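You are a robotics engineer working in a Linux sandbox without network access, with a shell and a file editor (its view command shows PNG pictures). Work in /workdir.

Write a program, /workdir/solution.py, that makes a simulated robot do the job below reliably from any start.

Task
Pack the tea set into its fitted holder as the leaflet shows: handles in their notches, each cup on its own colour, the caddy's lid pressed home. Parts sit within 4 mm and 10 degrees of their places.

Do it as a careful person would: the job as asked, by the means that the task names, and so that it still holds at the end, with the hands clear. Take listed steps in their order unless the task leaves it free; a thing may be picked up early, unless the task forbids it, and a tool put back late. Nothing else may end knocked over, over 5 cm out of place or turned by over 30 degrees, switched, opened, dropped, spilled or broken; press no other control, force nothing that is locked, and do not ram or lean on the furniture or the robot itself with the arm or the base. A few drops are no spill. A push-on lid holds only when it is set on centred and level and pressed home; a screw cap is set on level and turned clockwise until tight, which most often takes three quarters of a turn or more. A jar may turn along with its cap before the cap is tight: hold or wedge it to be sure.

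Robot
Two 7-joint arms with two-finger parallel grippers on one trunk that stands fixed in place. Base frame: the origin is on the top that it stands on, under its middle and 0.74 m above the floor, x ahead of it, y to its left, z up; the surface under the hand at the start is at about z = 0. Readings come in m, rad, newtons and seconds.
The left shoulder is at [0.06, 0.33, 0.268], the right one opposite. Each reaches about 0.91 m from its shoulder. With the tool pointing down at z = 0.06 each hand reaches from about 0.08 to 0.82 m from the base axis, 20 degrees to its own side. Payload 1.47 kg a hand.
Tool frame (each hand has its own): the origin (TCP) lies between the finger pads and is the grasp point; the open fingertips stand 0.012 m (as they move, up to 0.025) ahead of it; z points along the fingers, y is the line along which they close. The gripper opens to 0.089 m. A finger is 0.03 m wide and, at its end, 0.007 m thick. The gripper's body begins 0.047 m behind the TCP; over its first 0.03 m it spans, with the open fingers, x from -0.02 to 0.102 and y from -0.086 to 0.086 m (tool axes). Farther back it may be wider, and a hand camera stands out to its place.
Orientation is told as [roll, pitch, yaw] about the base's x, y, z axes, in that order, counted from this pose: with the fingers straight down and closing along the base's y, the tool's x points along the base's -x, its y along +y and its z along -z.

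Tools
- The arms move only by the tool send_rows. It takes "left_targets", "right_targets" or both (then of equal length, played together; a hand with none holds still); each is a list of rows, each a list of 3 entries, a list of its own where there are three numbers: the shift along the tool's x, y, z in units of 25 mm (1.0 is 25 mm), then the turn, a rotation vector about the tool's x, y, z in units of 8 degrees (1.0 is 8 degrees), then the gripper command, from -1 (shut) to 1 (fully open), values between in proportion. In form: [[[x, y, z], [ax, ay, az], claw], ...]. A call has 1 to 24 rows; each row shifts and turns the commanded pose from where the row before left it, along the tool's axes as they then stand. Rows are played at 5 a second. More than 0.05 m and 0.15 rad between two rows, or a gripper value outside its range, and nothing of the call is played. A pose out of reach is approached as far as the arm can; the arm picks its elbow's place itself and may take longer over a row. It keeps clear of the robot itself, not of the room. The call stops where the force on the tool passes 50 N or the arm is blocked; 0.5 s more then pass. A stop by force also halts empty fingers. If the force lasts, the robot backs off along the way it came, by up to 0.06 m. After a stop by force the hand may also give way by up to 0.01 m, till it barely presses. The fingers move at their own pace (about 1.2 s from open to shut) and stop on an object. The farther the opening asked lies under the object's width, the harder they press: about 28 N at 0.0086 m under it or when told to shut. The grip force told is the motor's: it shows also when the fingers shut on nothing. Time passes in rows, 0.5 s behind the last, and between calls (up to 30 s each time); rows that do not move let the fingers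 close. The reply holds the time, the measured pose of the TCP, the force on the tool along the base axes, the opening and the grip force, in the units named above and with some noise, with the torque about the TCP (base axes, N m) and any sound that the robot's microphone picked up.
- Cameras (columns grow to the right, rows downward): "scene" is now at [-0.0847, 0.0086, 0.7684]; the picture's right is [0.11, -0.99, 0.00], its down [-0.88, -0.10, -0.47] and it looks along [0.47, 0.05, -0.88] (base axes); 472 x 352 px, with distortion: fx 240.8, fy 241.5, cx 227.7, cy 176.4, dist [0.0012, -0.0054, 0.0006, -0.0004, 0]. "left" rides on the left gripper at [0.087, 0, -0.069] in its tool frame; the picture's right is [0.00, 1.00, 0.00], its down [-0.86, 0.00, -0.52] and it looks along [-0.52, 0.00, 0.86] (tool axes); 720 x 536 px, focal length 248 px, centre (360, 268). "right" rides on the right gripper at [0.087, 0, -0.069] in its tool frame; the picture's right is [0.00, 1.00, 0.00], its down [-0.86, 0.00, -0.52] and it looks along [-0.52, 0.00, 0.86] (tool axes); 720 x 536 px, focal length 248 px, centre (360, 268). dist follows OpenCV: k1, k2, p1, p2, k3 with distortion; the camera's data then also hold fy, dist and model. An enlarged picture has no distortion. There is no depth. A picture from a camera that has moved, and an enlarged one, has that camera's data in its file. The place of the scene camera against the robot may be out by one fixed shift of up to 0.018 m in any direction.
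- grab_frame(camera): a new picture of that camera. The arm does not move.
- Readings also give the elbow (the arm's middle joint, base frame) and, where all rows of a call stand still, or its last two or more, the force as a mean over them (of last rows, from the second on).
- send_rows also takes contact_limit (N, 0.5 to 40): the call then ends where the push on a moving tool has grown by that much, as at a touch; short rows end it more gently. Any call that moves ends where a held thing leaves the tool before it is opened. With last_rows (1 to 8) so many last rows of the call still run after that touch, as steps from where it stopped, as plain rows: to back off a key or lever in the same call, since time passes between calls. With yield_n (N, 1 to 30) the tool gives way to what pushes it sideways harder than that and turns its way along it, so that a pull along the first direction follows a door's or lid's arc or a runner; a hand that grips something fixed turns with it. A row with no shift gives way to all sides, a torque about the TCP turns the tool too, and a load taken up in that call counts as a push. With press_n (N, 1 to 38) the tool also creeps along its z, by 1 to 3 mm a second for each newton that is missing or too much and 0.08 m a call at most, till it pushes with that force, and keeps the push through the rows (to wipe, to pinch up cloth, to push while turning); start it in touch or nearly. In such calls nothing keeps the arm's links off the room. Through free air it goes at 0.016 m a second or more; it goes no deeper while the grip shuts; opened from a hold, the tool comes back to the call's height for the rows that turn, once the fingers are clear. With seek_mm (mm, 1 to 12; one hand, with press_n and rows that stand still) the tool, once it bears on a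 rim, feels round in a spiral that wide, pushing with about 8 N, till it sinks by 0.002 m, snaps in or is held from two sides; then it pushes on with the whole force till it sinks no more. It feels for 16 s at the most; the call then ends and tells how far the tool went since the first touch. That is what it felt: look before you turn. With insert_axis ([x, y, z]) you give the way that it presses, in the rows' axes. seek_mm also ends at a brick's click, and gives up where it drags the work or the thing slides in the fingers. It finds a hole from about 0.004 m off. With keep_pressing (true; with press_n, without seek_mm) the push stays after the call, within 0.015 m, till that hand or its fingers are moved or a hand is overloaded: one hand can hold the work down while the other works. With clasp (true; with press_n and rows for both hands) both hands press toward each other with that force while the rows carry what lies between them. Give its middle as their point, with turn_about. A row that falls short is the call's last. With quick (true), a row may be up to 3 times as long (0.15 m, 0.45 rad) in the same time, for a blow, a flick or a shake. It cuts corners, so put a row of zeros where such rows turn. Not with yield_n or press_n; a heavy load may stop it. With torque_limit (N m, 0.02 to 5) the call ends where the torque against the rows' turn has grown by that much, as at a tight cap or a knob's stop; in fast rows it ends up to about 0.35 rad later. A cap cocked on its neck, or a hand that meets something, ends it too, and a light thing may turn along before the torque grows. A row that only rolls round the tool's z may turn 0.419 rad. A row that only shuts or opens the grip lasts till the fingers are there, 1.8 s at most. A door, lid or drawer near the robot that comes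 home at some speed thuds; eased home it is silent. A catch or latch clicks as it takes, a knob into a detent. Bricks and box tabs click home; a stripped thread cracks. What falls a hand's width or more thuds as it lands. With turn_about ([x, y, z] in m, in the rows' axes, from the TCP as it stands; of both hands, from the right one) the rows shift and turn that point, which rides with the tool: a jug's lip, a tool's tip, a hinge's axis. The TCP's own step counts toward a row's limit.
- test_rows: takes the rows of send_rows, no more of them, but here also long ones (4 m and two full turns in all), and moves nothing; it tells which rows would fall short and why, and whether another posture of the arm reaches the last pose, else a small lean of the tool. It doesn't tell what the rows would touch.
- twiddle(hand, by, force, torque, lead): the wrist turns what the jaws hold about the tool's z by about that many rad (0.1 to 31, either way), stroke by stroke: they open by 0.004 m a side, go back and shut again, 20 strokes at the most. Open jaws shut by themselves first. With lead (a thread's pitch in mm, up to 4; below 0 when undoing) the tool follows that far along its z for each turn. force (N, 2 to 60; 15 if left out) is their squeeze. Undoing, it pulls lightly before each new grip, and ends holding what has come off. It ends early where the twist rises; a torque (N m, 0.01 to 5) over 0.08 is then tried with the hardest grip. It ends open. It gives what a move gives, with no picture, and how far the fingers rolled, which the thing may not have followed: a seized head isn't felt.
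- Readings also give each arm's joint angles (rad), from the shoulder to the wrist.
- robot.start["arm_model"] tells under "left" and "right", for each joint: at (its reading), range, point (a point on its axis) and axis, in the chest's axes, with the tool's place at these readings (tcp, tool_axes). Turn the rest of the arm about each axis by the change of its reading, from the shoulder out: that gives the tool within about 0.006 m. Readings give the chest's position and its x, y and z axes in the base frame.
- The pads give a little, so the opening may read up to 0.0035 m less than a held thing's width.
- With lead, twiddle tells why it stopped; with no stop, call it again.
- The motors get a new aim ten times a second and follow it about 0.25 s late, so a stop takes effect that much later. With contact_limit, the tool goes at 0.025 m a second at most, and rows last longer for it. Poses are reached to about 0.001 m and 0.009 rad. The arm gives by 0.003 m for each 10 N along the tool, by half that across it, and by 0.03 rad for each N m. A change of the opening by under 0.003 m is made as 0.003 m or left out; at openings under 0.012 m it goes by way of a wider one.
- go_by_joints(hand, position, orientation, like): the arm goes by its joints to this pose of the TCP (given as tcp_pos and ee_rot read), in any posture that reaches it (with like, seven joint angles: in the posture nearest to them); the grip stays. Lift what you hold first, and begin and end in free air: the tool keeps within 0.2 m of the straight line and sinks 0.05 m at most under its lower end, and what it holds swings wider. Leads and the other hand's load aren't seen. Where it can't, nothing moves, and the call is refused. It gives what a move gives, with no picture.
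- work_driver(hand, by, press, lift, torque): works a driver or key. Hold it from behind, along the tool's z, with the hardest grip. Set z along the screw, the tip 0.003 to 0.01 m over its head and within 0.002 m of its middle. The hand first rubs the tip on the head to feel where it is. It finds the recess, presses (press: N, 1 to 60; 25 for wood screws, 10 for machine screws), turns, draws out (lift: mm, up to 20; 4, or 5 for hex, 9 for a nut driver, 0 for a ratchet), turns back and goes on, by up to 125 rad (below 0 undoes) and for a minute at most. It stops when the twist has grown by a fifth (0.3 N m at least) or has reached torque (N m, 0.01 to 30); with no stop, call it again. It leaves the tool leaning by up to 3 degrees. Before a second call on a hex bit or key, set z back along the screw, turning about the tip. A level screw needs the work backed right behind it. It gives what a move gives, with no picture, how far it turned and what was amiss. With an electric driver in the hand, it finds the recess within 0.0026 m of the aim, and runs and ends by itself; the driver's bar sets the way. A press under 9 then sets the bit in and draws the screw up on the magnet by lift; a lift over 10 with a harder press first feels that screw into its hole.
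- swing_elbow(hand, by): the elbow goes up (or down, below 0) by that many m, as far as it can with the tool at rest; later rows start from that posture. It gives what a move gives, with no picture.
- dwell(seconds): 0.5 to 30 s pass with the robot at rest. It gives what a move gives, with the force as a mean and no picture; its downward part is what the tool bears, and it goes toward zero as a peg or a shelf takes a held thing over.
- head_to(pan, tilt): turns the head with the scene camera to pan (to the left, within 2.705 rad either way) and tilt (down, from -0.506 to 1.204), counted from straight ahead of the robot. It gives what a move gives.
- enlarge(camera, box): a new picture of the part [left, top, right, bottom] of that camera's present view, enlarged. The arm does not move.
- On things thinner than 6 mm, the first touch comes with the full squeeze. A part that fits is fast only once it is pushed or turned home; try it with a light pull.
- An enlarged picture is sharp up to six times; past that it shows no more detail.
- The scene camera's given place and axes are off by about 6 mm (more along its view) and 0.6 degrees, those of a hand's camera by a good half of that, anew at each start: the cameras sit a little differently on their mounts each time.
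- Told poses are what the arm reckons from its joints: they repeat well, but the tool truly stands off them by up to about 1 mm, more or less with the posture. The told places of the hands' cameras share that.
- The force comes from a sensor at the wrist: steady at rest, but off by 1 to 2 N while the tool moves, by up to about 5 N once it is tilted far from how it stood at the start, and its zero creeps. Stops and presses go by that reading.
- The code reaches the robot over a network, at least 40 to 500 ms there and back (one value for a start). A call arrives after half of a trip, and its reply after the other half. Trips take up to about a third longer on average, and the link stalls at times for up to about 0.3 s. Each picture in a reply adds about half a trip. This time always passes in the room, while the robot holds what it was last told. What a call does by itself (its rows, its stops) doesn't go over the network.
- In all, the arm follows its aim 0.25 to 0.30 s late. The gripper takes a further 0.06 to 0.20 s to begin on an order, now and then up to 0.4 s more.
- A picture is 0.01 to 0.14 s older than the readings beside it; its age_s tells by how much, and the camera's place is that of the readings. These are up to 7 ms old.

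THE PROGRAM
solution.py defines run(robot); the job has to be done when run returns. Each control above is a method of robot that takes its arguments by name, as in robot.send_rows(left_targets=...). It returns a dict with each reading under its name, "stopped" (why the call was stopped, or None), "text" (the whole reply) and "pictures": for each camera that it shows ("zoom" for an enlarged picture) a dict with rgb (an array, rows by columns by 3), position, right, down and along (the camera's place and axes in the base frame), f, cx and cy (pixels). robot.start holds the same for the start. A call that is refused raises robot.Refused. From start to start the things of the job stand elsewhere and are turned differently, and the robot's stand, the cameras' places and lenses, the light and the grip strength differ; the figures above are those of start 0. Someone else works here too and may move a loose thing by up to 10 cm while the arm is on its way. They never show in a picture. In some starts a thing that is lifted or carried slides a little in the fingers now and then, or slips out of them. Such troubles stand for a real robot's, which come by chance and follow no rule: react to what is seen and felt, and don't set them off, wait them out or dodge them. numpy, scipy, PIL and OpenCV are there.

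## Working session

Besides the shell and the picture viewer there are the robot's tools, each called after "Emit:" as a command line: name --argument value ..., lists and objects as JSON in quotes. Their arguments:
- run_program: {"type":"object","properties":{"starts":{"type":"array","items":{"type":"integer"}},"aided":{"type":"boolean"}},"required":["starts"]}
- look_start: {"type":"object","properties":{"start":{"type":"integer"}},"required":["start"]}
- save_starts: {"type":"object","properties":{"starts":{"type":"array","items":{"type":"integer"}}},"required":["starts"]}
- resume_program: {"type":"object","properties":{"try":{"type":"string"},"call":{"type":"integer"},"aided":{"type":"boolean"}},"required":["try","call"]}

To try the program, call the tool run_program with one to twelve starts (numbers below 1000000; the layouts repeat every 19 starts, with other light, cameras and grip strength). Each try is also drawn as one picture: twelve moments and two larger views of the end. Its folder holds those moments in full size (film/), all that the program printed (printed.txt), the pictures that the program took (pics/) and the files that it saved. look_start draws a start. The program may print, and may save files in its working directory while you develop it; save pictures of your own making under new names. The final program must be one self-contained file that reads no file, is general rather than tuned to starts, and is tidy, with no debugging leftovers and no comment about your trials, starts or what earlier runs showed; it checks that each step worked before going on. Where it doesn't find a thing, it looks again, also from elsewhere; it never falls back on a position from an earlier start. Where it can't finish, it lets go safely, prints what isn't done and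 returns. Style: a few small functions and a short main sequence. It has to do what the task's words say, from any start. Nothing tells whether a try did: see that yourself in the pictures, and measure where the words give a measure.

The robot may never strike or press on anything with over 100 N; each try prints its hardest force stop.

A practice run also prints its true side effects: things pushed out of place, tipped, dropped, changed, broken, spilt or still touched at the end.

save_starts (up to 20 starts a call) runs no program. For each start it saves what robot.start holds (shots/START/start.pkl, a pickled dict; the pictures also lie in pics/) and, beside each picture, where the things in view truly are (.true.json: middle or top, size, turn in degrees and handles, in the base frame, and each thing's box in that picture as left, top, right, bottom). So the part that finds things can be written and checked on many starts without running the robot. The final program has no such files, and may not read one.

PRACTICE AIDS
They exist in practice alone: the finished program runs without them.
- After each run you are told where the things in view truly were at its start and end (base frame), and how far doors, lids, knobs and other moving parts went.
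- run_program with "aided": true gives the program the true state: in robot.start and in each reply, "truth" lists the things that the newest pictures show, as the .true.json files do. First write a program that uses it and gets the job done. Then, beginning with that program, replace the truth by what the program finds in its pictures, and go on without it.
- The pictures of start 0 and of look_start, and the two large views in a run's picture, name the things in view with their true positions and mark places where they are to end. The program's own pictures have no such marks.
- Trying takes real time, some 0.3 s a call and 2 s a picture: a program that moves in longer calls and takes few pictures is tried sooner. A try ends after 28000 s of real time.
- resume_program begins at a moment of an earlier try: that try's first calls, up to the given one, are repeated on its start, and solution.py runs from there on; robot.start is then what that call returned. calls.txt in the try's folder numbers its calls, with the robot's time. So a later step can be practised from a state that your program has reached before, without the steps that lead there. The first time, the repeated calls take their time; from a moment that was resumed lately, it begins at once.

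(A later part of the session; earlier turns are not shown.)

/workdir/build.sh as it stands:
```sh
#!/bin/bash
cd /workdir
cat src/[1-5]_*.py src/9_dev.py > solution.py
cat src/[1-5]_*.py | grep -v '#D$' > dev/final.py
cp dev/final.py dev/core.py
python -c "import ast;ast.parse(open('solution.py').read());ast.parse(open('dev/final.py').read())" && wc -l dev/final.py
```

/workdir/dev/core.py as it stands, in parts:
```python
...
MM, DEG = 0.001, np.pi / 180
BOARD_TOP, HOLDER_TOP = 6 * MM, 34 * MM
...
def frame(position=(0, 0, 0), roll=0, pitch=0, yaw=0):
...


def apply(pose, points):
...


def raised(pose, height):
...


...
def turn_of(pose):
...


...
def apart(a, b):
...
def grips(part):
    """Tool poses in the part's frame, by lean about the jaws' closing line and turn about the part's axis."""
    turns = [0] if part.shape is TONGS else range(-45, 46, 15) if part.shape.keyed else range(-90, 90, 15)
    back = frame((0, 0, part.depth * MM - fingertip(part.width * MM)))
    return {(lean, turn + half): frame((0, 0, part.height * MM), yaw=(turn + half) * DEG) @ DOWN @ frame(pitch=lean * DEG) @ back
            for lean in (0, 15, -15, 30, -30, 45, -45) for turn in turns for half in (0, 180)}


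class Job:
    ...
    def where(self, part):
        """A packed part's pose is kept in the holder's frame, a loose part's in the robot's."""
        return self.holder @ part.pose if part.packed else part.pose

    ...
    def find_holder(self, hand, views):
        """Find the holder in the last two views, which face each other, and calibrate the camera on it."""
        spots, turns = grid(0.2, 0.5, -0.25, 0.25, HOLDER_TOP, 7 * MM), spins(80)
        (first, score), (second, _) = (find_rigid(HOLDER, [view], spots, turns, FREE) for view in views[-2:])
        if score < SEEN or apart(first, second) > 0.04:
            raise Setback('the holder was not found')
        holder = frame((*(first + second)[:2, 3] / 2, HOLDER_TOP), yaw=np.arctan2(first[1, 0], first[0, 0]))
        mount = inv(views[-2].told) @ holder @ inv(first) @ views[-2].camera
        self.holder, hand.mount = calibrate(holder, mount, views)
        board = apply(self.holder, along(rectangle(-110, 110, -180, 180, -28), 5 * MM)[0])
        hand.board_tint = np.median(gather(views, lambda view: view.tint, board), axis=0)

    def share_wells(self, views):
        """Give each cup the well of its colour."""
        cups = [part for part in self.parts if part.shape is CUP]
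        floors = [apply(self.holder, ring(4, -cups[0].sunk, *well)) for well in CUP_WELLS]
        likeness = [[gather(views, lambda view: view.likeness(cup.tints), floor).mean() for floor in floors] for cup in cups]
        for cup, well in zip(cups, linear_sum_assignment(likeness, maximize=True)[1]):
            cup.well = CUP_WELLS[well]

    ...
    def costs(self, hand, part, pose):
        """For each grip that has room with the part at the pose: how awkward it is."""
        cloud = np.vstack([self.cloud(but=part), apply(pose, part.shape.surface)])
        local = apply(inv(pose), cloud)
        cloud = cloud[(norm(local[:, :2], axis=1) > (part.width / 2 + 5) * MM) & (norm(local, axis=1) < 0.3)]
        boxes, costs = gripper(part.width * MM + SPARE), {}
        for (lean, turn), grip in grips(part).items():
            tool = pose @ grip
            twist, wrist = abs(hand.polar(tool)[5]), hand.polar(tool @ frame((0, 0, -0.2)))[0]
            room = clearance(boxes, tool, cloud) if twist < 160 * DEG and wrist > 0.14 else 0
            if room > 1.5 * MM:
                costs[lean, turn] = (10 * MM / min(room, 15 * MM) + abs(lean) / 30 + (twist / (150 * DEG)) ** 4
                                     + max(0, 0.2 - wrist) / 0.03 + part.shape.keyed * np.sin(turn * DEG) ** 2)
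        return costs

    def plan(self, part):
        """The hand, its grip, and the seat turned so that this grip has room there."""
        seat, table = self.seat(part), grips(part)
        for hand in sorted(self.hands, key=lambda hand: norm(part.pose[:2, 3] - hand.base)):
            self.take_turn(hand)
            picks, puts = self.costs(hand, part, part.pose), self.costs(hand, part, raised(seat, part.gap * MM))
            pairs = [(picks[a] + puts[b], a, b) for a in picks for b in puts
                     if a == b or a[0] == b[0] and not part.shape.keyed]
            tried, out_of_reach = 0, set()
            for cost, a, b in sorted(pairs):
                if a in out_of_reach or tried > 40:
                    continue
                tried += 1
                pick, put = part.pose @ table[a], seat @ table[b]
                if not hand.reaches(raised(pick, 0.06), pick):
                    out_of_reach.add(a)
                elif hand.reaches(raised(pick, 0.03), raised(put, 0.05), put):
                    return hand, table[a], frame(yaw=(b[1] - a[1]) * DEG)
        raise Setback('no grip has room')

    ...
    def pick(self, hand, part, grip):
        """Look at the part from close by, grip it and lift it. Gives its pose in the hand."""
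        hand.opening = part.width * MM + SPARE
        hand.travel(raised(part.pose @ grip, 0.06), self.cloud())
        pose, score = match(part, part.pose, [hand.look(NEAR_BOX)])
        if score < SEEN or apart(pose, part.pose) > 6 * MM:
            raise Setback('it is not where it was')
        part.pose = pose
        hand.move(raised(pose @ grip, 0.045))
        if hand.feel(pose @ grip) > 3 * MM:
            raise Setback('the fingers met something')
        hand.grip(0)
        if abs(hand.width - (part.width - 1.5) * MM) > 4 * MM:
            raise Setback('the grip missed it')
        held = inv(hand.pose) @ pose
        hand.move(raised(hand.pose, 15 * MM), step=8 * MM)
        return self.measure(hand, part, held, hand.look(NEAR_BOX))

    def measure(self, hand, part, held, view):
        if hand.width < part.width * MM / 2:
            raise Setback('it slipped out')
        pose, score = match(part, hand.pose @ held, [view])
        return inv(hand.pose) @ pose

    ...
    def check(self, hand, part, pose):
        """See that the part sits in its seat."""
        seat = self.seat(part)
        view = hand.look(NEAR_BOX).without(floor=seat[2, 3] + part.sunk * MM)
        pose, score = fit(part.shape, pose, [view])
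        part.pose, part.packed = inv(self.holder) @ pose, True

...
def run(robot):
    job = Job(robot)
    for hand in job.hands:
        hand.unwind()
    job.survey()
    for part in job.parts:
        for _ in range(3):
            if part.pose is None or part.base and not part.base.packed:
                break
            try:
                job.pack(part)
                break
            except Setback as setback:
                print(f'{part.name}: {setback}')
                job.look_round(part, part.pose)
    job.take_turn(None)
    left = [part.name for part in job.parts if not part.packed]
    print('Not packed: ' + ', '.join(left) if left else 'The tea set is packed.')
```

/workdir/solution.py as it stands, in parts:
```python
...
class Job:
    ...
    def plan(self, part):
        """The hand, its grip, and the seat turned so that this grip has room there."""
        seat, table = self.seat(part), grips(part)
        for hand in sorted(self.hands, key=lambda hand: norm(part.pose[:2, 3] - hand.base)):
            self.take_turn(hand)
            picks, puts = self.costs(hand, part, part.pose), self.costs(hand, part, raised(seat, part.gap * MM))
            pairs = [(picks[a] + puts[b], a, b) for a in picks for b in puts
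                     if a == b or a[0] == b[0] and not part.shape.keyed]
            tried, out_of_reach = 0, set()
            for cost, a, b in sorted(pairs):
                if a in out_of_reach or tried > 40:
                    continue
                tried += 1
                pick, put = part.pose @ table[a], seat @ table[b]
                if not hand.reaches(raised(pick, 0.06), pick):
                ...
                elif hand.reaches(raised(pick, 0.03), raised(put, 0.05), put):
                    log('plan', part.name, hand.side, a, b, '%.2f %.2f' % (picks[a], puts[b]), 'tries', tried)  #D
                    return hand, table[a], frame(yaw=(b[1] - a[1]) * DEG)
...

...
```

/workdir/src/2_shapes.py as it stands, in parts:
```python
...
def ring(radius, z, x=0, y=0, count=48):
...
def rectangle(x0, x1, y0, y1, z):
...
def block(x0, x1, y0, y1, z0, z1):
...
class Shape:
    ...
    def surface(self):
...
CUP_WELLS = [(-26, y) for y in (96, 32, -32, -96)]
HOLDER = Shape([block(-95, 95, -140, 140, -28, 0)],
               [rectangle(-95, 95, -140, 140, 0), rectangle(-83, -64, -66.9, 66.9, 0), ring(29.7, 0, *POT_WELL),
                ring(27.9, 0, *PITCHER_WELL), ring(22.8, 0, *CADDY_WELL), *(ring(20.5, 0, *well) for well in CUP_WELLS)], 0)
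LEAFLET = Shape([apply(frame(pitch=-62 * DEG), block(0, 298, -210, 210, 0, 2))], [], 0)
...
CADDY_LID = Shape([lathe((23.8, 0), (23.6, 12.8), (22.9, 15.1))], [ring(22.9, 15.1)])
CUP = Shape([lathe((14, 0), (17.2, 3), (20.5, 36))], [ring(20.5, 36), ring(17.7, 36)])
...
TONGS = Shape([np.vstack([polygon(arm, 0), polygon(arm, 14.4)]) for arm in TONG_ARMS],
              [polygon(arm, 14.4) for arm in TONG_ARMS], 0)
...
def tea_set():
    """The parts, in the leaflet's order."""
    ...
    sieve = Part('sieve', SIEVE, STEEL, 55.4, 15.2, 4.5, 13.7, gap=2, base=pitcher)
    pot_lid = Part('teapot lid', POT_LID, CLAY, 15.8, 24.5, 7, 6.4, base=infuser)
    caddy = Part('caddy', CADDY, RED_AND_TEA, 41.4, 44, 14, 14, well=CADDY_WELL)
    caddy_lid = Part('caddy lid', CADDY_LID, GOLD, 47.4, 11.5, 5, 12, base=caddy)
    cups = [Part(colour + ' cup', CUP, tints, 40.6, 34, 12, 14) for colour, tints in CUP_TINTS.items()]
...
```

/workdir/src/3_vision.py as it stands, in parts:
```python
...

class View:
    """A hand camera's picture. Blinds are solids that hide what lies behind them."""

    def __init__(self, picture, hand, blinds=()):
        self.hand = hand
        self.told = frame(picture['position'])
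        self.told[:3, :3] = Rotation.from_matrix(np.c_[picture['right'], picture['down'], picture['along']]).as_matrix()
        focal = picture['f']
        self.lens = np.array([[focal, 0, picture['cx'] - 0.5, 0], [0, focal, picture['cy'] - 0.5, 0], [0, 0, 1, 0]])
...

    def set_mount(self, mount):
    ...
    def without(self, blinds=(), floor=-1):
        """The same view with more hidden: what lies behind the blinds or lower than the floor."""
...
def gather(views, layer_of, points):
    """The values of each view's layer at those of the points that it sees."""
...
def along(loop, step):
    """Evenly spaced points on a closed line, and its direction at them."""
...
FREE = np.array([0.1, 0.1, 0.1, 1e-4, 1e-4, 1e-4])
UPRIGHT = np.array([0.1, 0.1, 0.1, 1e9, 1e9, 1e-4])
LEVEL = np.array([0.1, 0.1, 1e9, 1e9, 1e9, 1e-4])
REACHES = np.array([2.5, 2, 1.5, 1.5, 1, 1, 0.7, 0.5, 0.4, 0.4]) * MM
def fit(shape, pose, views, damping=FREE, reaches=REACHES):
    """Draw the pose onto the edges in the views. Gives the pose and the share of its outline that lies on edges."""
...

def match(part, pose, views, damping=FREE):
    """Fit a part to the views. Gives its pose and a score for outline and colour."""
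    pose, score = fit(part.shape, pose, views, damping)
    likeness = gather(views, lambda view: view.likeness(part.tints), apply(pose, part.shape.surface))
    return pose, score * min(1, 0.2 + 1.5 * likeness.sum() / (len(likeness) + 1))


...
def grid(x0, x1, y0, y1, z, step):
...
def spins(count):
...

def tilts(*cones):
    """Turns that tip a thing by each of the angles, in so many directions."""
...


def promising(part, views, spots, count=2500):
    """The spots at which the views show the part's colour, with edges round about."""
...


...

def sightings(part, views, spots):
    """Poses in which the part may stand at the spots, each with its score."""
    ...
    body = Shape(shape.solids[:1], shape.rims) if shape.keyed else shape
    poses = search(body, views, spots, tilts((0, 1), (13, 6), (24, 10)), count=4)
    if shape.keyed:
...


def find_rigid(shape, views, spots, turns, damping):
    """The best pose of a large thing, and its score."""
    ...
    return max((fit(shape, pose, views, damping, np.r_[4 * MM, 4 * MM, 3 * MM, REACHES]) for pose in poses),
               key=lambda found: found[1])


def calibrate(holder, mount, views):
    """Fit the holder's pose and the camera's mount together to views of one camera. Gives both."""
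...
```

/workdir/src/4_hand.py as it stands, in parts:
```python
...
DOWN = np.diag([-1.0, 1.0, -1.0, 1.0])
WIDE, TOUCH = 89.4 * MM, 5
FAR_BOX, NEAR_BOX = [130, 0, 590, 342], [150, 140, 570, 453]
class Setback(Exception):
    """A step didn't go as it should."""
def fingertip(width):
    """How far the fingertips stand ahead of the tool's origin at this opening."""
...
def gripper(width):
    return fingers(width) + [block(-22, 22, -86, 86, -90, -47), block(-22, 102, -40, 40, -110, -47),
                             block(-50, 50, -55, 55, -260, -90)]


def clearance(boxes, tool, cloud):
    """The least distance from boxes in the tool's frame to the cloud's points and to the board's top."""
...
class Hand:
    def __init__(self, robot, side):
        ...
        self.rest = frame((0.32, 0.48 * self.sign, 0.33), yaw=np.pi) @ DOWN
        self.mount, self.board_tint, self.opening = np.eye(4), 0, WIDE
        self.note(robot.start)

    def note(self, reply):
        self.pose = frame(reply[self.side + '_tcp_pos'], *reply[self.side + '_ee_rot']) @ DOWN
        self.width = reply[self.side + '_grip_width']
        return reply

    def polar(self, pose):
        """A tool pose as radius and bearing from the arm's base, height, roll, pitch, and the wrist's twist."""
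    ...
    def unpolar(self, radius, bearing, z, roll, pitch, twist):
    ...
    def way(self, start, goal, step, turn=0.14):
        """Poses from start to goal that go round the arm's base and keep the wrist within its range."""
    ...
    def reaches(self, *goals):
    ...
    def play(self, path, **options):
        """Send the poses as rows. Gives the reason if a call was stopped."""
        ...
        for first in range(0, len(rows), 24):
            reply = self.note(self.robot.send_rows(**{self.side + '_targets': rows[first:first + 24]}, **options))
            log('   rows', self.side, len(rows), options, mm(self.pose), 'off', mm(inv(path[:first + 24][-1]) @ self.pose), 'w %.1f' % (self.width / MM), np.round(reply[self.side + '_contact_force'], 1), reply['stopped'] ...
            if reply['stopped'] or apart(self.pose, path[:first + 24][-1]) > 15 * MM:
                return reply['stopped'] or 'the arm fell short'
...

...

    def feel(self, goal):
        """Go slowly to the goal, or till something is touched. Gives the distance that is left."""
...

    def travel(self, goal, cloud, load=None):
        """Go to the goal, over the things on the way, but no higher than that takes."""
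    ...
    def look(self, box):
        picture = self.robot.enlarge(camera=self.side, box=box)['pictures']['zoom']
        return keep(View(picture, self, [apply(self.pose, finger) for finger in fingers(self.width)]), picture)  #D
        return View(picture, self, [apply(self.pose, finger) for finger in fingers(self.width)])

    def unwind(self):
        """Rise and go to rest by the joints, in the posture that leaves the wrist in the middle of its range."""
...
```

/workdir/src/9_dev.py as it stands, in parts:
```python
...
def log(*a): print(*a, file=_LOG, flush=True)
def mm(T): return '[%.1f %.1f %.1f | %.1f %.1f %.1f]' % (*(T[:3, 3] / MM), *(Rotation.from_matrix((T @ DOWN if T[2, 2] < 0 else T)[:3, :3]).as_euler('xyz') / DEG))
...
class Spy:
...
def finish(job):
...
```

View /workdir/view/a.png

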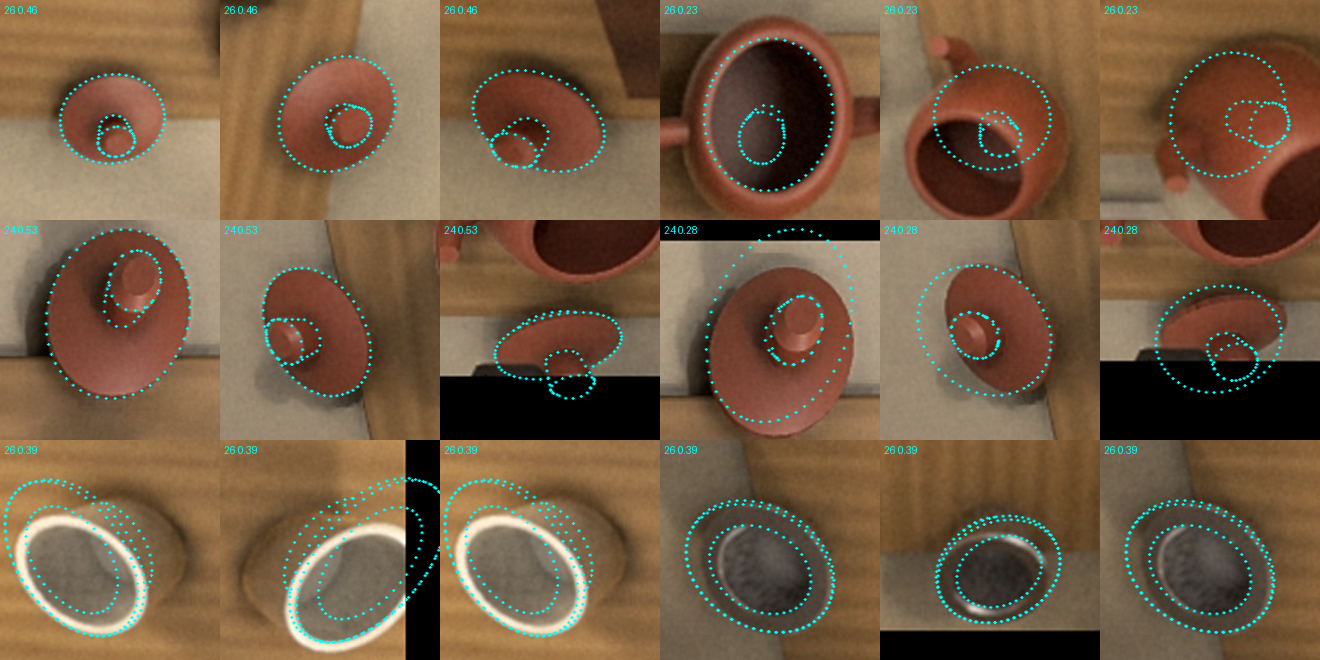

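```bash
cd /workdir && python - <<'E'
s=open('src/3_vision.py').read()
s=s.replace('''        self.told = frame(picture['position'])
        self.told[:3, :3] = Rotation.from_matrix(np.c_[picture['right'], picture['down'], picture['along']]).as_matrix()
''','''        self.told = camera_pose(picture)
''').replace('''class View:''','''def camera_pose(picture):
    pose = frame(picture['position'])
    pose[:3, :3] = Rotation.from_matrix(np.c_[picture['right'], picture['down'], picture['along']]).as_matrix()
    return pose


class View:''')
s=s.replace('''    pose, score = fit(part.shape, pose, views, damping)
''','''    pose, score = max((fit(part.shape, pose, views, damping, reaches) for reaches in (REACHES, REACHES[4:])), key=by_score)
''').replace("key=lambda found: found[1])","key=by_score)").replace('''def match(part''','''def by_score(found):
    return found[1]


def match(part''')
a=s.index("def tilts("); b=s.index("def promising")
s=s[:a]+'''def lyings(shape, most):
    """Ways in which the shape may lie on the origin, tipped by up to so many degrees."""
    turns = [spin @ frame(pitch=tilt) @ spin.T for tilt in np.arange(0, most + 1, 12) * DEG
             for spin in spins(int(26 * np.sin(tilt)) + 1)]
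    points = [apply(turn, shape.surface) for turn in turns]
    return [frame(-np.r_[p[:, :2].mean(0), p[:, 2].min()]) @ turn for turn, p in zip(turns, points)]


'''+s[b:]
s=s.replace("def sightings(part, views, spots):","def sightings(part, views, spots, most_tilt):").replace("tilts((0, 1), (13, 6), (24, 10))","lyings(body, most_tilt)")
open('src/3_vision.py','w').write(s)

s=open('src/4_hand.py').read()
s=s.replace("block(-22, 102, -40, 40, -110, -47)","block(-22, 102, -25, 25, -110, -47)")
s=s.replace('''        self.mount, self.board_tint, self.opening = np.eye(4), 0, WIDE
        self.note(robot.start)
''','''        self.mount, self.board_tint, self.holder = np.eye(4), 0, None
        self.opening, self.heard = WIDE, ''
        self.note(robot.start)
        self.tool_from_camera = inv(camera_pose(robot.start['pictures'][side])) @ self.pose
''').replace("""_grip_width']
""","""_grip_width']
        self.heard += ''.join(line for line in reply['text'].splitlines() if line.startswith('heard'))
""")
a=s.index("            if reply['stopped'] or apart"); b=s.index("    def feel(")
s=s[:a]+'''            if reply['stopped']:
                return reply['stopped']
        return None

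    def move(self, *goals, step=20 * MM):
        """Go through the goals, and make up for what is missing at the last."""
        for _ in range(3):
            path = [self.pose]
            for goal in goals:
                path += self.way(path[-1], goal, step)
            stopped = self.play(path[1:] + path[-1:])
            if stopped:
                raise Setback(stopped)
            if apart(self.pose, goals[-1]) < 3 * MM:
                return
            goals = goals[-1:]
        raise Setback('the arm fell short')

'''+s[b:]
s=s.replace("""['zoom']
""","""['zoom']
        self.pose = camera_pose(picture) @ self.tool_from_camera
""")
s=s.replace("rows[first:first + 24]}, **options))","rows[first:first + 24]}, **options))")
open('src/4_hand.py','w').write(s)
s=open('src/2_shapes.py').read()
s=s.replace("47.4, 11.5, 5, 12, base","47.4, 11.5, 5, 9.5, base").replace("15.8, 24.5, 7, 6.4,","15.8, 24.5, 7, 7,")
open('src/2_shapes.py','w').write(s)
E
cat > src/5_job.py <<'E'
# ---------------------------------------------------------------- the job

SEEN = 0.3                  # the least score of a thing that is there
SPARE = 14 * MM             # by which the jaws open wider than a part
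HOVER = 12 * MM             # of a held part over its seat's rim, for the last look
SURVEY = [(0.37, 0.38, 180), (0.27, 0.33, 90), (0.42, 0.38, -90), (0.27, 0.16, -90), (0.29, 0.02, 0), (0.38, 0.02, 180)]


def grips(part):
    """Tool poses in the part's frame, by lean about the jaws' closing line and turn about the part's axis."""
    turns = [0] if part.shape is TONGS else range(-45, 46, 15) if part.shape.keyed else range(-90, 90, 15)
    back = frame((0, 0, part.depth * MM - fingertip(part.width * MM)))
    return {(lean, turn + half): frame((0, 0, part.height * MM), yaw=(turn + half) * DEG) @ DOWN @ frame(pitch=lean * DEG) @ back
            for lean in (0, 15, -15, 30, -30, 45, -45) for turn in turns for half in (0, 180)}


def load_box(part, held):
    points = apply(held, part.shape.surface)
    return block(*np.c_[points.min(0), points.max(0)].ravel() / MM)


class Job:
    def __init__(self, robot):
        self.robot, self.parts = robot, tea_set()
        self.hands = [Hand(robot, 'left'), Hand(robot, 'right')]
        self.hand, self.leaflet = self.hands[0], None

    # What stands where

    def where(self, part):
        """A packed part's pose is kept in the holder's frame, a loose part's in the robot's."""
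        return self.hand.holder @ part.pose if part.packed else part.pose

    def seat(self, part):
        if part.base:
            rim = self.where(part.base) @ frame((0, 0, part.base.shape.rims[0][0, 2]))
            return frame(rim[:3, 3] - (0, 0, part.sunk * MM))
        return self.hand.holder @ frame(np.r_[part.well, -part.sunk] * MM, yaw=-90 * DEG)

    def cloud(self, but=None):
        things = [(HOLDER, self.hand.holder), (LEAFLET, self.leaflet)]
        things += [(part.shape, self.where(part)) for part in self.parts if part is not but]
        return np.vstack([np.zeros((0, 3))] + [apply(pose, shape.surface) for shape, pose in things if pose is not None])

    def packed_solids(self):
        return [apply(self.where(part), solid) for part in self.parts if part.packed for solid in part.shape.solids]

    def rest(self):
        if apart(self.hand.pose, self.hand.rest) > 0.02:
            self.hand.move(raised(self.hand.pose, max(0, 0.2 - self.hand.pose[2, 3])), step=40 * MM)
            self.hand.travel(self.hand.rest, self.cloud())

    def use(self, hand):
        if hand is not self.hand:
            self.rest()
            self.hand = hand
        return hand

    # Finding things

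    def view_from(self, pose, box=FAR_BOX):
        self.hand.travel(pose, self.cloud())
        return self.hand.look(box)

    def find_holder(self, views):
        """Find the holder in two views that face each other, and calibrate the hand's camera on it."""
        spots, turns = grid(0.2, 0.5, -0.25, 0.25, HOLDER_TOP, 7 * MM), spins(80)
        (first, score), (second, _) = (find_rigid(HOLDER, [view.without(self.packed_solids())], spots, turns, FREE) for view in views)
        if score < SEEN or apart(first, second) > 0.04:
            raise Setback('the holder was not found')
        hand = self.hand
        holder = frame((*(first + second)[:2, 3] / 2, HOLDER_TOP), yaw=np.arctan2(first[1, 0], first[0, 0]))
        hand.holder, hand.mount = calibrate(holder, inv(views[0].told) @ holder @ inv(first) @ views[0].camera, views)
        for yaw in (90 * DEG, -90 * DEG):
            over = hand.holder @ frame((0, 0, 0.11), yaw=yaw * hand.sign) @ DOWN
            views.append(self.view_from(over, NEAR_BOX).without(self.packed_solids()))
        hand.holder, hand.mount = calibrate(hand.holder, hand.mount, views)
        board = apply(hand.holder, along(rectangle(-110, 110, -180, 180, -28), 5 * MM)[0])
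        hand.board_tint = np.median(gather(views[:2], lambda view: view.tint, board), axis=0)
        log('holder', hand.side, mm(hand.holder), 'mount', mm(hand.mount), '%.2f' % score)  #D

    def share_wells(self, views):
        """Give each cup the well of its colour."""
        cups = [part for part in self.parts if part.shape is CUP]
        floors = [apply(self.hand.holder, ring(4, -cups[0].sunk, *well)) for well in CUP_WELLS]
        likeness = [[gather(views, lambda view: view.likeness(cup.tints), floor).mean() for floor in floors] for cup in cups]
        for cup, well in zip(cups, linear_sum_assignment(likeness, maximize=True)[1]):
            cup.well = CUP_WELLS[well]

    def on_holder(self, spots, margin=0):
        return (np.abs(apply(inv(self.hand.holder), spots))[:, :2] < np.add((0.095, 0.14), margin)).all(1)

    def assign(self, parts, found):
        """Share the places of the sightings among the parts, so that their scores add up to the most."""
        for part in parts:
            part.pose = None
        taken = [apply(self.where(part), part.shape.surface.mean(0)) for part in self.parts if part.pose is not None]
        places, best = [], {}
        for part, pose, score in sorted(found, key=lambda sighting: -sighting[2]):
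            points = apply(pose, part.shape.surface)
            if score > SEEN and points[:, 2].min() > -5 * MM and all(norm(points.mean(0) - p) > 0.025 for p in taken):
                place = next((k for k, p in enumerate(places) if norm((points.mean(0) - p)[:2]) < 0.03), len(places))
                places += [points.mean(0)] * (place == len(places))
                best.setdefault((parts.index(part), place), (score, pose))
        scores = [[best.get((row, place), [0])[0] for place in range(len(places))] for row in range(len(parts))]
        for pair in zip(*linear_sum_assignment(scores, maximize=True)):
            if pair in best:
                parts[pair[0]].pose = best[pair][1]
                log('found', parts[pair[0]].name, mm(best[pair][1]), '%.2f' % best[pair][0])  #D

    def survey(self, height=0.3):
        """Look over the table with both hands for the holder, the leaflet and the parts that are not packed."""
        loose, found, all_views = [part for part in self.parts if not part.packed], [], []
        for hand in self.hands[::-1]:
            self.use(hand)
            views = [self.view_from(frame((x, y * hand.sign, height), yaw=yaw * hand.sign * DEG) @ DOWN) for x, y, yaw in SURVEY]
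            self.find_holder(views[-2:])
            for view in views:
                view.set_mount(hand.mount)
            spots = grid(0.04, 0.6, -0.03, 0.64, 3 * MM, 2.5 * MM) * (1, hand.sign, 1)
            spots = spots[~self.on_holder(spots, 0.01)]
            found += [(part, *sighting) for part in loose for sighting in sightings(part, views, spots, 24)]
            all_views += views
        self.assign(loose, [(part, pose, score) for part, pose, score in found if pose[2, 3] < 0.015])
        if self.leaflet is None:
            self.share_wells(all_views[-2:])
            self.leaflet, _ = find_rigid(LEAFLET, all_views, grid(0.4, 0.7, -0.3, 0.3, 0, 7 * MM),
                                         [frame(yaw=yaw * DEG) for yaw in range(-30, 31, 3)], LEVEL)
            log('leaflet', mm(self.leaflet), _)  #D

    def look_round(self, part):
        """Look for a part from three sides of the place where it was last."""
        near = part.pose
        hand = self.use(min(self.hands, key=lambda hand: norm(near[:2, 3] - hand.base)))
        radius, bearing = hand.polar(near)[:2]
        views = [self.view_from(hand.unpolar(max(radius, 0.24), bearing, 0.22, 0, 0, twist * DEG)) for twist in (-80, 0, 80)]
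        x, y = near[:2, 3]
        spots = grid(x - 0.15, x + 0.15, y - 0.15, y + 0.15, 3 * MM, 2.5 * MM)
        spots[self.on_holder(spots), 2] = HOLDER_TOP
        found = sightings(part, views, spots, 180) + [match(part, near, views)]
        self.assign([part], [(part, *sighting) for sighting in found])

    # Choosing a grip

    def costs(self, part, pose):
        """For each grip that has room with the part at the pose: how awkward it is."""
        cloud = np.vstack([self.cloud(but=part), apply(pose, part.shape.surface)])
        local = apply(inv(pose), cloud)
        cloud = cloud[(norm(local[:, :2], axis=1) > (part.width / 2 + 5) * MM) & (norm(local, axis=1) < 0.3)]
        boxes, costs = gripper(part.width * MM + SPARE), {}
        for (lean, turn), grip in grips(part).items():
            tool = pose @ grip
            twist, wrist = abs(self.hand.polar(tool)[5]), self.hand.polar(tool @ frame((0, 0, -0.2)))[0]
            room = clearance(boxes, tool, cloud) if twist < 160 * DEG and wrist > 0.14 else 0
            if room > 1.5 * MM:
                costs[lean, turn] = (10 * MM / min(room, 15 * MM) + abs(lean) / 30 + (twist / (150 * DEG)) ** 4
                                     + max(0, 0.2 - wrist) / 0.03 + part.shape.keyed * (1 + np.cos(turn * DEG)) / 4)
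        return costs

    def plan(self, part):
        """Choose the hand and its grip, and how the part is to be turned in its seat for this grip to have room."""
        table = grips(part)
        for hand in sorted(self.hands, key=lambda hand: norm(part.pose[:2, 3] - hand.base)):
            self.use(hand)
            seat = self.seat(part)
            picks, puts = self.costs(part, part.pose), self.costs(part, raised(seat, part.gap * MM))
            pairs = [(picks[a] + puts[b], a, b) for a in picks for b in puts
                     if a == b or a[0] == b[0] and not part.shape.keyed]
            tried, out_of_reach = 0, set()
            for cost, a, b in sorted(pairs):
                if a in out_of_reach or tried > 40:
                    continue
                tried += 1
                pick, put = part.pose @ table[a], seat @ table[b]
                if not hand.reaches(raised(pick, 0.06), pick):
                    out_of_reach.add(a)
                elif hand.reaches(raised(pick, 0.03), raised(put, 0.05), put):
                    log('plan', part.name, hand.side, a, b, '%.2f %.2f' % (picks[a], puts[b]), 'tries', tried)  #D
                    return table[a], frame(yaw=(b[1] - a[1]) * DEG)
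        raise Setback('no grip has room')

    # Handling a part

    def pick(self, part, grip):
        """Look at the part from close by, grip it and lift it. Gives its pose in the hand."""
        hand = self.hand
        hand.opening = part.width * MM + SPARE
        pose, score = match(part, part.pose, [self.view_from(raised(part.pose @ grip, 0.06), NEAR_BOX)])
        log('close', part.name, mm(pose), 'moved', mm(inv(part.pose) @ pose), '%.2f' % score)  #D
        if score < SEEN or apart(pose, part.pose) > 6 * MM:
            raise Setback('it is not where it was')
        part.pose = pose
        hand.move(raised(pose @ grip, 0.045))
        if hand.feel(pose @ grip) > 3 * MM:
            raise Setback('the fingers met something')
        hand.grip(0)
        if abs(hand.width - part.width * MM) > 4 * MM:
            raise Setback('the grip missed it')
        held = inv(hand.pose) @ pose
        hand.move(raised(hand.pose, 15 * MM), step=8 * MM)
        return self.measure(part, held, hand.look(NEAR_BOX))

    def measure(self, part, held, view):
        hand = self.hand
        pose, score = match(part, hand.pose @ held, [view])
        log('held', part.name, mm(inv(hand.pose) @ pose), 'slid', mm(inv(held) @ inv(hand.pose) @ pose), '%.2f' % score)  #D
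        if hand.width < part.width * MM / 2:
            raise Setback('it slipped out')
        return inv(hand.pose) @ pose

    def line_up(self, part, held, spin):
        """Carry the part over its seat and look at both. Gives the part's pose in the hand."""
        hand = self.hand
        for _ in range(4):
            hover = raised(self.seat(part) @ spin @ inv(held), part.sunk * MM + HOVER)
            if apart(hand.pose, hover) > 8 * MM:
                hand.travel(hover, self.cloud(but=part), load_box(part, held))
            else:
                hand.move(hover)
            view = hand.look(NEAR_BOX)
            held = self.measure(part, held, view)
            blinds = self.packed_solids() + [apply(hand.pose @ held, solid) for solid in part.shape.solids]
            hand.holder, score = fit(HOLDER, hand.holder, [view.without(blinds)], UPRIGHT)
            off = inv(raised(self.seat(part) @ spin, part.sunk * MM + HOVER)) @ hand.pose @ held
            log('hover', mm(hand.holder), '%.2f' % score, 'off', mm(off))  #D
            if norm(off[:3, 3]) < 2 * MM and norm(turn_of(off)) < 3 * DEG:
                break
        return held

    def put(self, part, held, spin):
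        """Lower the part into its seat, by touch."""
        hand = self.hand
        for _ in range(3):
            held = self.line_up(part, held, spin)
            seated = self.seat(part) @ spin @ inv(held)
            hand.move(raised(seated, (part.sunk + 5) * MM))
            hand.feel(raised(seated, (part.gap or -4) * MM))
            part.pose = hand.pose @ held
            log('lowered', part.name, mm(inv(self.seat(part) @ spin) @ part.pose))  #D
            if hand.pose[2, 3] - seated[2, 3] < (part.gap + 3) * MM:
                return
            hand.move(raised(seated, part.sunk * MM + HOVER), step=8 * MM)
        raise Setback('it does not go into its seat')

    def let_go(self, part):
        self.hand.grip(part.width * MM + SPARE)
        self.hand.move(raised(self.hand.pose, 0.05), step=10 * MM)

    def check(self, part):
        """See that the part sits in its seat."""
        seat = self.seat(part)
        view = self.hand.look(NEAR_BOX).without(floor=seat[2, 3] + part.sunk * MM)
        pose, score = match(part, seat, [view], UPRIGHT)
        log('check', part.name, mm(inv(seat) @ pose), '%.2f' % score)  #D
        if score < SEEN or apart(pose, seat) > 4 * MM or norm(turn_of(inv(seat) @ pose)) > 8 * DEG:
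            raise Setback('it does not sit in its seat')
        part.pose = pose

    def press(self, lid):
        """Push the lid home with the shut fingertips on its middle, till it snaps."""
        hand = self.hand
        top = lid.pose[:3, 3] + (0, 0, lid.shape.surface[:, 2].max() + fingertip(0))
        tool = hand.unpolar(*hand.polar(frame(top))[:3], 0, 0, hand.polar(hand.pose)[5])
        hand.grip(0)
        for _ in range(3):
            hand.move(raised(tool, 0.015))
            hand.feel(raised(tool, -4 * MM))
            hand.play([hand.pose] * 15, press_n=38)
            hand.move(raised(hand.pose, 0.035), step=10 * MM)
            if 'snap' in hand.heard:
                return
        raise Setback('it does not snap home')

    def pack(self, part):
        grip, spin = self.plan(part)
        self.hand.heard = ''
        try:
            self.put(part, self.pick(part, grip), spin)
        except Setback:
            if self.hand.opening == 0:
                part.pose = self.hand.pose @ inv(grip)
            raise
        finally:
            self.let_go(part)
        self.check(part)
        if part.shape is CADDY_LID:
            self.press(part)
        part.pose, part.packed = inv(self.hand.holder) @ part.pose, True


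def run(robot):
    robot = Spy(robot)  #D
    job = Job(robot)
    for hand in job.hands:
        hand.unwind()
    job.survey()
    for part in job.parts:
        for _ in range(4):
            if part.base and not part.base.packed:
                break
            try:
                if part.pose is None:
                    job.survey(0.24)
                if part.pose is None:
                    break
                job.pack(part)
                break
            except Setback as setback:
                print(f'{part.name}: {setback}')
                log('SETBACK', part.name, setback)  #D
                if part.pose is not None:
                    job.look_round(part)
    job.rest()
    left = [part.name for part in job.parts if not part.packed]
    print('Not packed: ' + ', '.join(left) if left else 'The tea set is packed.')
    finish(job)  #D
E
./build.sh
```

```text
895 dev/final.py
```

Emit:
run_program --starts '[19,20]' --aided true

```text
start 19: the program ran to its end; ended at 1323 s after 463 calls; force stops 0; side effects: none; picture: runs/010_start19/film.png
truly, at the start (base frame, m): clay teapot middle [0.466, 0.24, 0.032], turned -78.0 degrees; deep infuser middle [0.422, 0.442, 0.021], turned -43.0 degrees; clay teapot lid middle [0.494, 0.377, 0.02], turned -177.0 degrees; white pitcher middle [0.239, 0.248, 0.035], turned -170.0 degrees; shallow sieve middle [0.225, 0.421, 0.015], turned -51.0 degrees; small white cup middle [0.404, -0.357, 0.024], turned -133.0 degrees; small green cup middle [0.39, -0.255, 0.024], turned 153.0 degrees; small blue cup middle [0.289, -0.247, 0.024], turned 37.0 degrees; small yellow cup middle [0.379, -0.179, 0.024], turned -105.0 degrees; red tea caddy middle [0.445, -0.18, 0.034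], turned -90.0 degrees; bamboo tongs middle [0.493, -0.035, 0.014], turned -80.0 degrees; gold caddy lid middle [0.182, -0.081, 0.011], turned -14.0 degrees; fitted tea holder middle [0.32, 0.03, 0.02], turned -90.0 degrees; tea board middle [0.35, 0.03, 0.003], turned -90.0 degrees; tea set leaflet middle [0.625, 0.03, 0.133], turned -90.0 degrees
truly, at the end (base frame, m): clay teapot middle [0.369, 0.11, 0.046], turned -90.0 degrees; deep infuser middle [0.369, 0.11, 0.058], turned -119.0 degrees; clay teapot lid middle [0.37, 0.109, 0.082], turned 153.0 degrees; white pitcher middle [0.369, 0.003, 0.049], turned -90.0 degrees; shallow sieve middle [0.37, 0.007, 0.073], turned -63.0 degrees; small white cup middle [0.404, -0.357, 0.024], turned -133.0 degrees; small green cup middle [0.39, -0.255, 0.024], turned 153.0 degrees; small blue cup middle [0.289, -0.247, 0.024], turned 37.0 degrees; small yellow cup middle [0.379, -0.179, 0.024], turned -105.0 degrees; red tea caddy middle [0.445, -0.18, 0.034], turned -90.0 degrees; bamboo tongs middle [0.493, -0.035, 0.014], turned -81.0 degrees; gold caddy lid middle [0.182, -0.081, 0.011], turned -14.0 degrees
truly, parts that move: television wall switch turns from -8 (shut) to 8 (open) degrees: 8 at the start, 8 to 8 on the way, 8 at the end
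caddy: it is not where it was
tongs: it is not where it was
tongs: no grip has room
tongs: no grip has room
tongs: no grip has room
Not packed: caddy, caddy lid, white cup, green cup, blue cup, yellow cup, tongs

start 20: the program ran to its end; ended at 693 s after 328 calls; force stops 0; side effects: none; picture: runs/010_start20/film.png
truly, at the start (base frame, m): clay teapot middle [0.418, 0.185, 0.032], turned 146.0 degrees; deep infuser middle [0.435, 0.316, 0.024], turned 61.0 degrees; clay teapot lid middle [0.286, 0.378, 0.02], turned 95.0 degrees; white pitcher middle [0.26, 0.207, 0.035], turned -139.0 degrees; shallow sieve middle [0.204, 0.333, 0.015], turned -61.0 degrees; small white cup middle [0.41, -0.287, 0.024], turned -168.0 degrees; small green cup middle [0.515, -0.382, 0.022], turned -141.0 degrees; small blue cup middle [0.298, -0.3, 0.024], turned -15.0 degrees; small yellow cup middle [0.401, -0.21, 0.024], turned -36.0 degrees; red tea caddy middle [0.475, -0.179, 0.034], turned -169.0 degrees; bamboo tongs middle [0.465, -0.02, 0.014], turned -90.0 degrees; gold caddy lid middle [0.359, -0.398, 0.014], turned 155.0 degrees; fitted tea holder middle [0.32, -0.02, 0.02], turned -90.0 degrees; tea board middle [0.35, -0.02, 0.003], turned -90.0 degrees; tea set leaflet middle [0.626, -0.088, 0.133], turned -90.0 degrees
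truly, at the end (base frame, m): clay teapot middle [0.369, 0.061, 0.046], turned -90.0 degrees; deep infuser middle [0.369, 0.061, 0.058], turned 2.0 degrees; clay teapot lid middle [0.369, 0.06, 0.082], turned 35.0 degrees; white pitcher middle [0.368, -0.047, 0.049], turned -90.0 degrees; shallow sieve middle [0.369, -0.043, 0.073], turned -122.0 degrees; small white cup middle [0.294, 0.077, 0.038], turned -137.0 degrees; small green cup middle [0.295, 0.012, 0.038], turned -54.0 degrees; small blue cup middle [0.294, -0.051, 0.038], turned 30.0 degrees; small yellow cup middle [0.294, -0.115, 0.038], turned -141.0 degrees; red tea caddy middle [0.367, -0.123, 0.048], turned -154.0 degrees; bamboo tongs middle [0.247, -0.019, 0.036], turned -90.0 degrees; gold caddy lid middle [0.367, -0.123, 0.072], turned -116.0 degrees
tongs: no grip has room
tongs: it does not sit in its seat
tongs: it does not sit in its seat
The tea set is packed.
```

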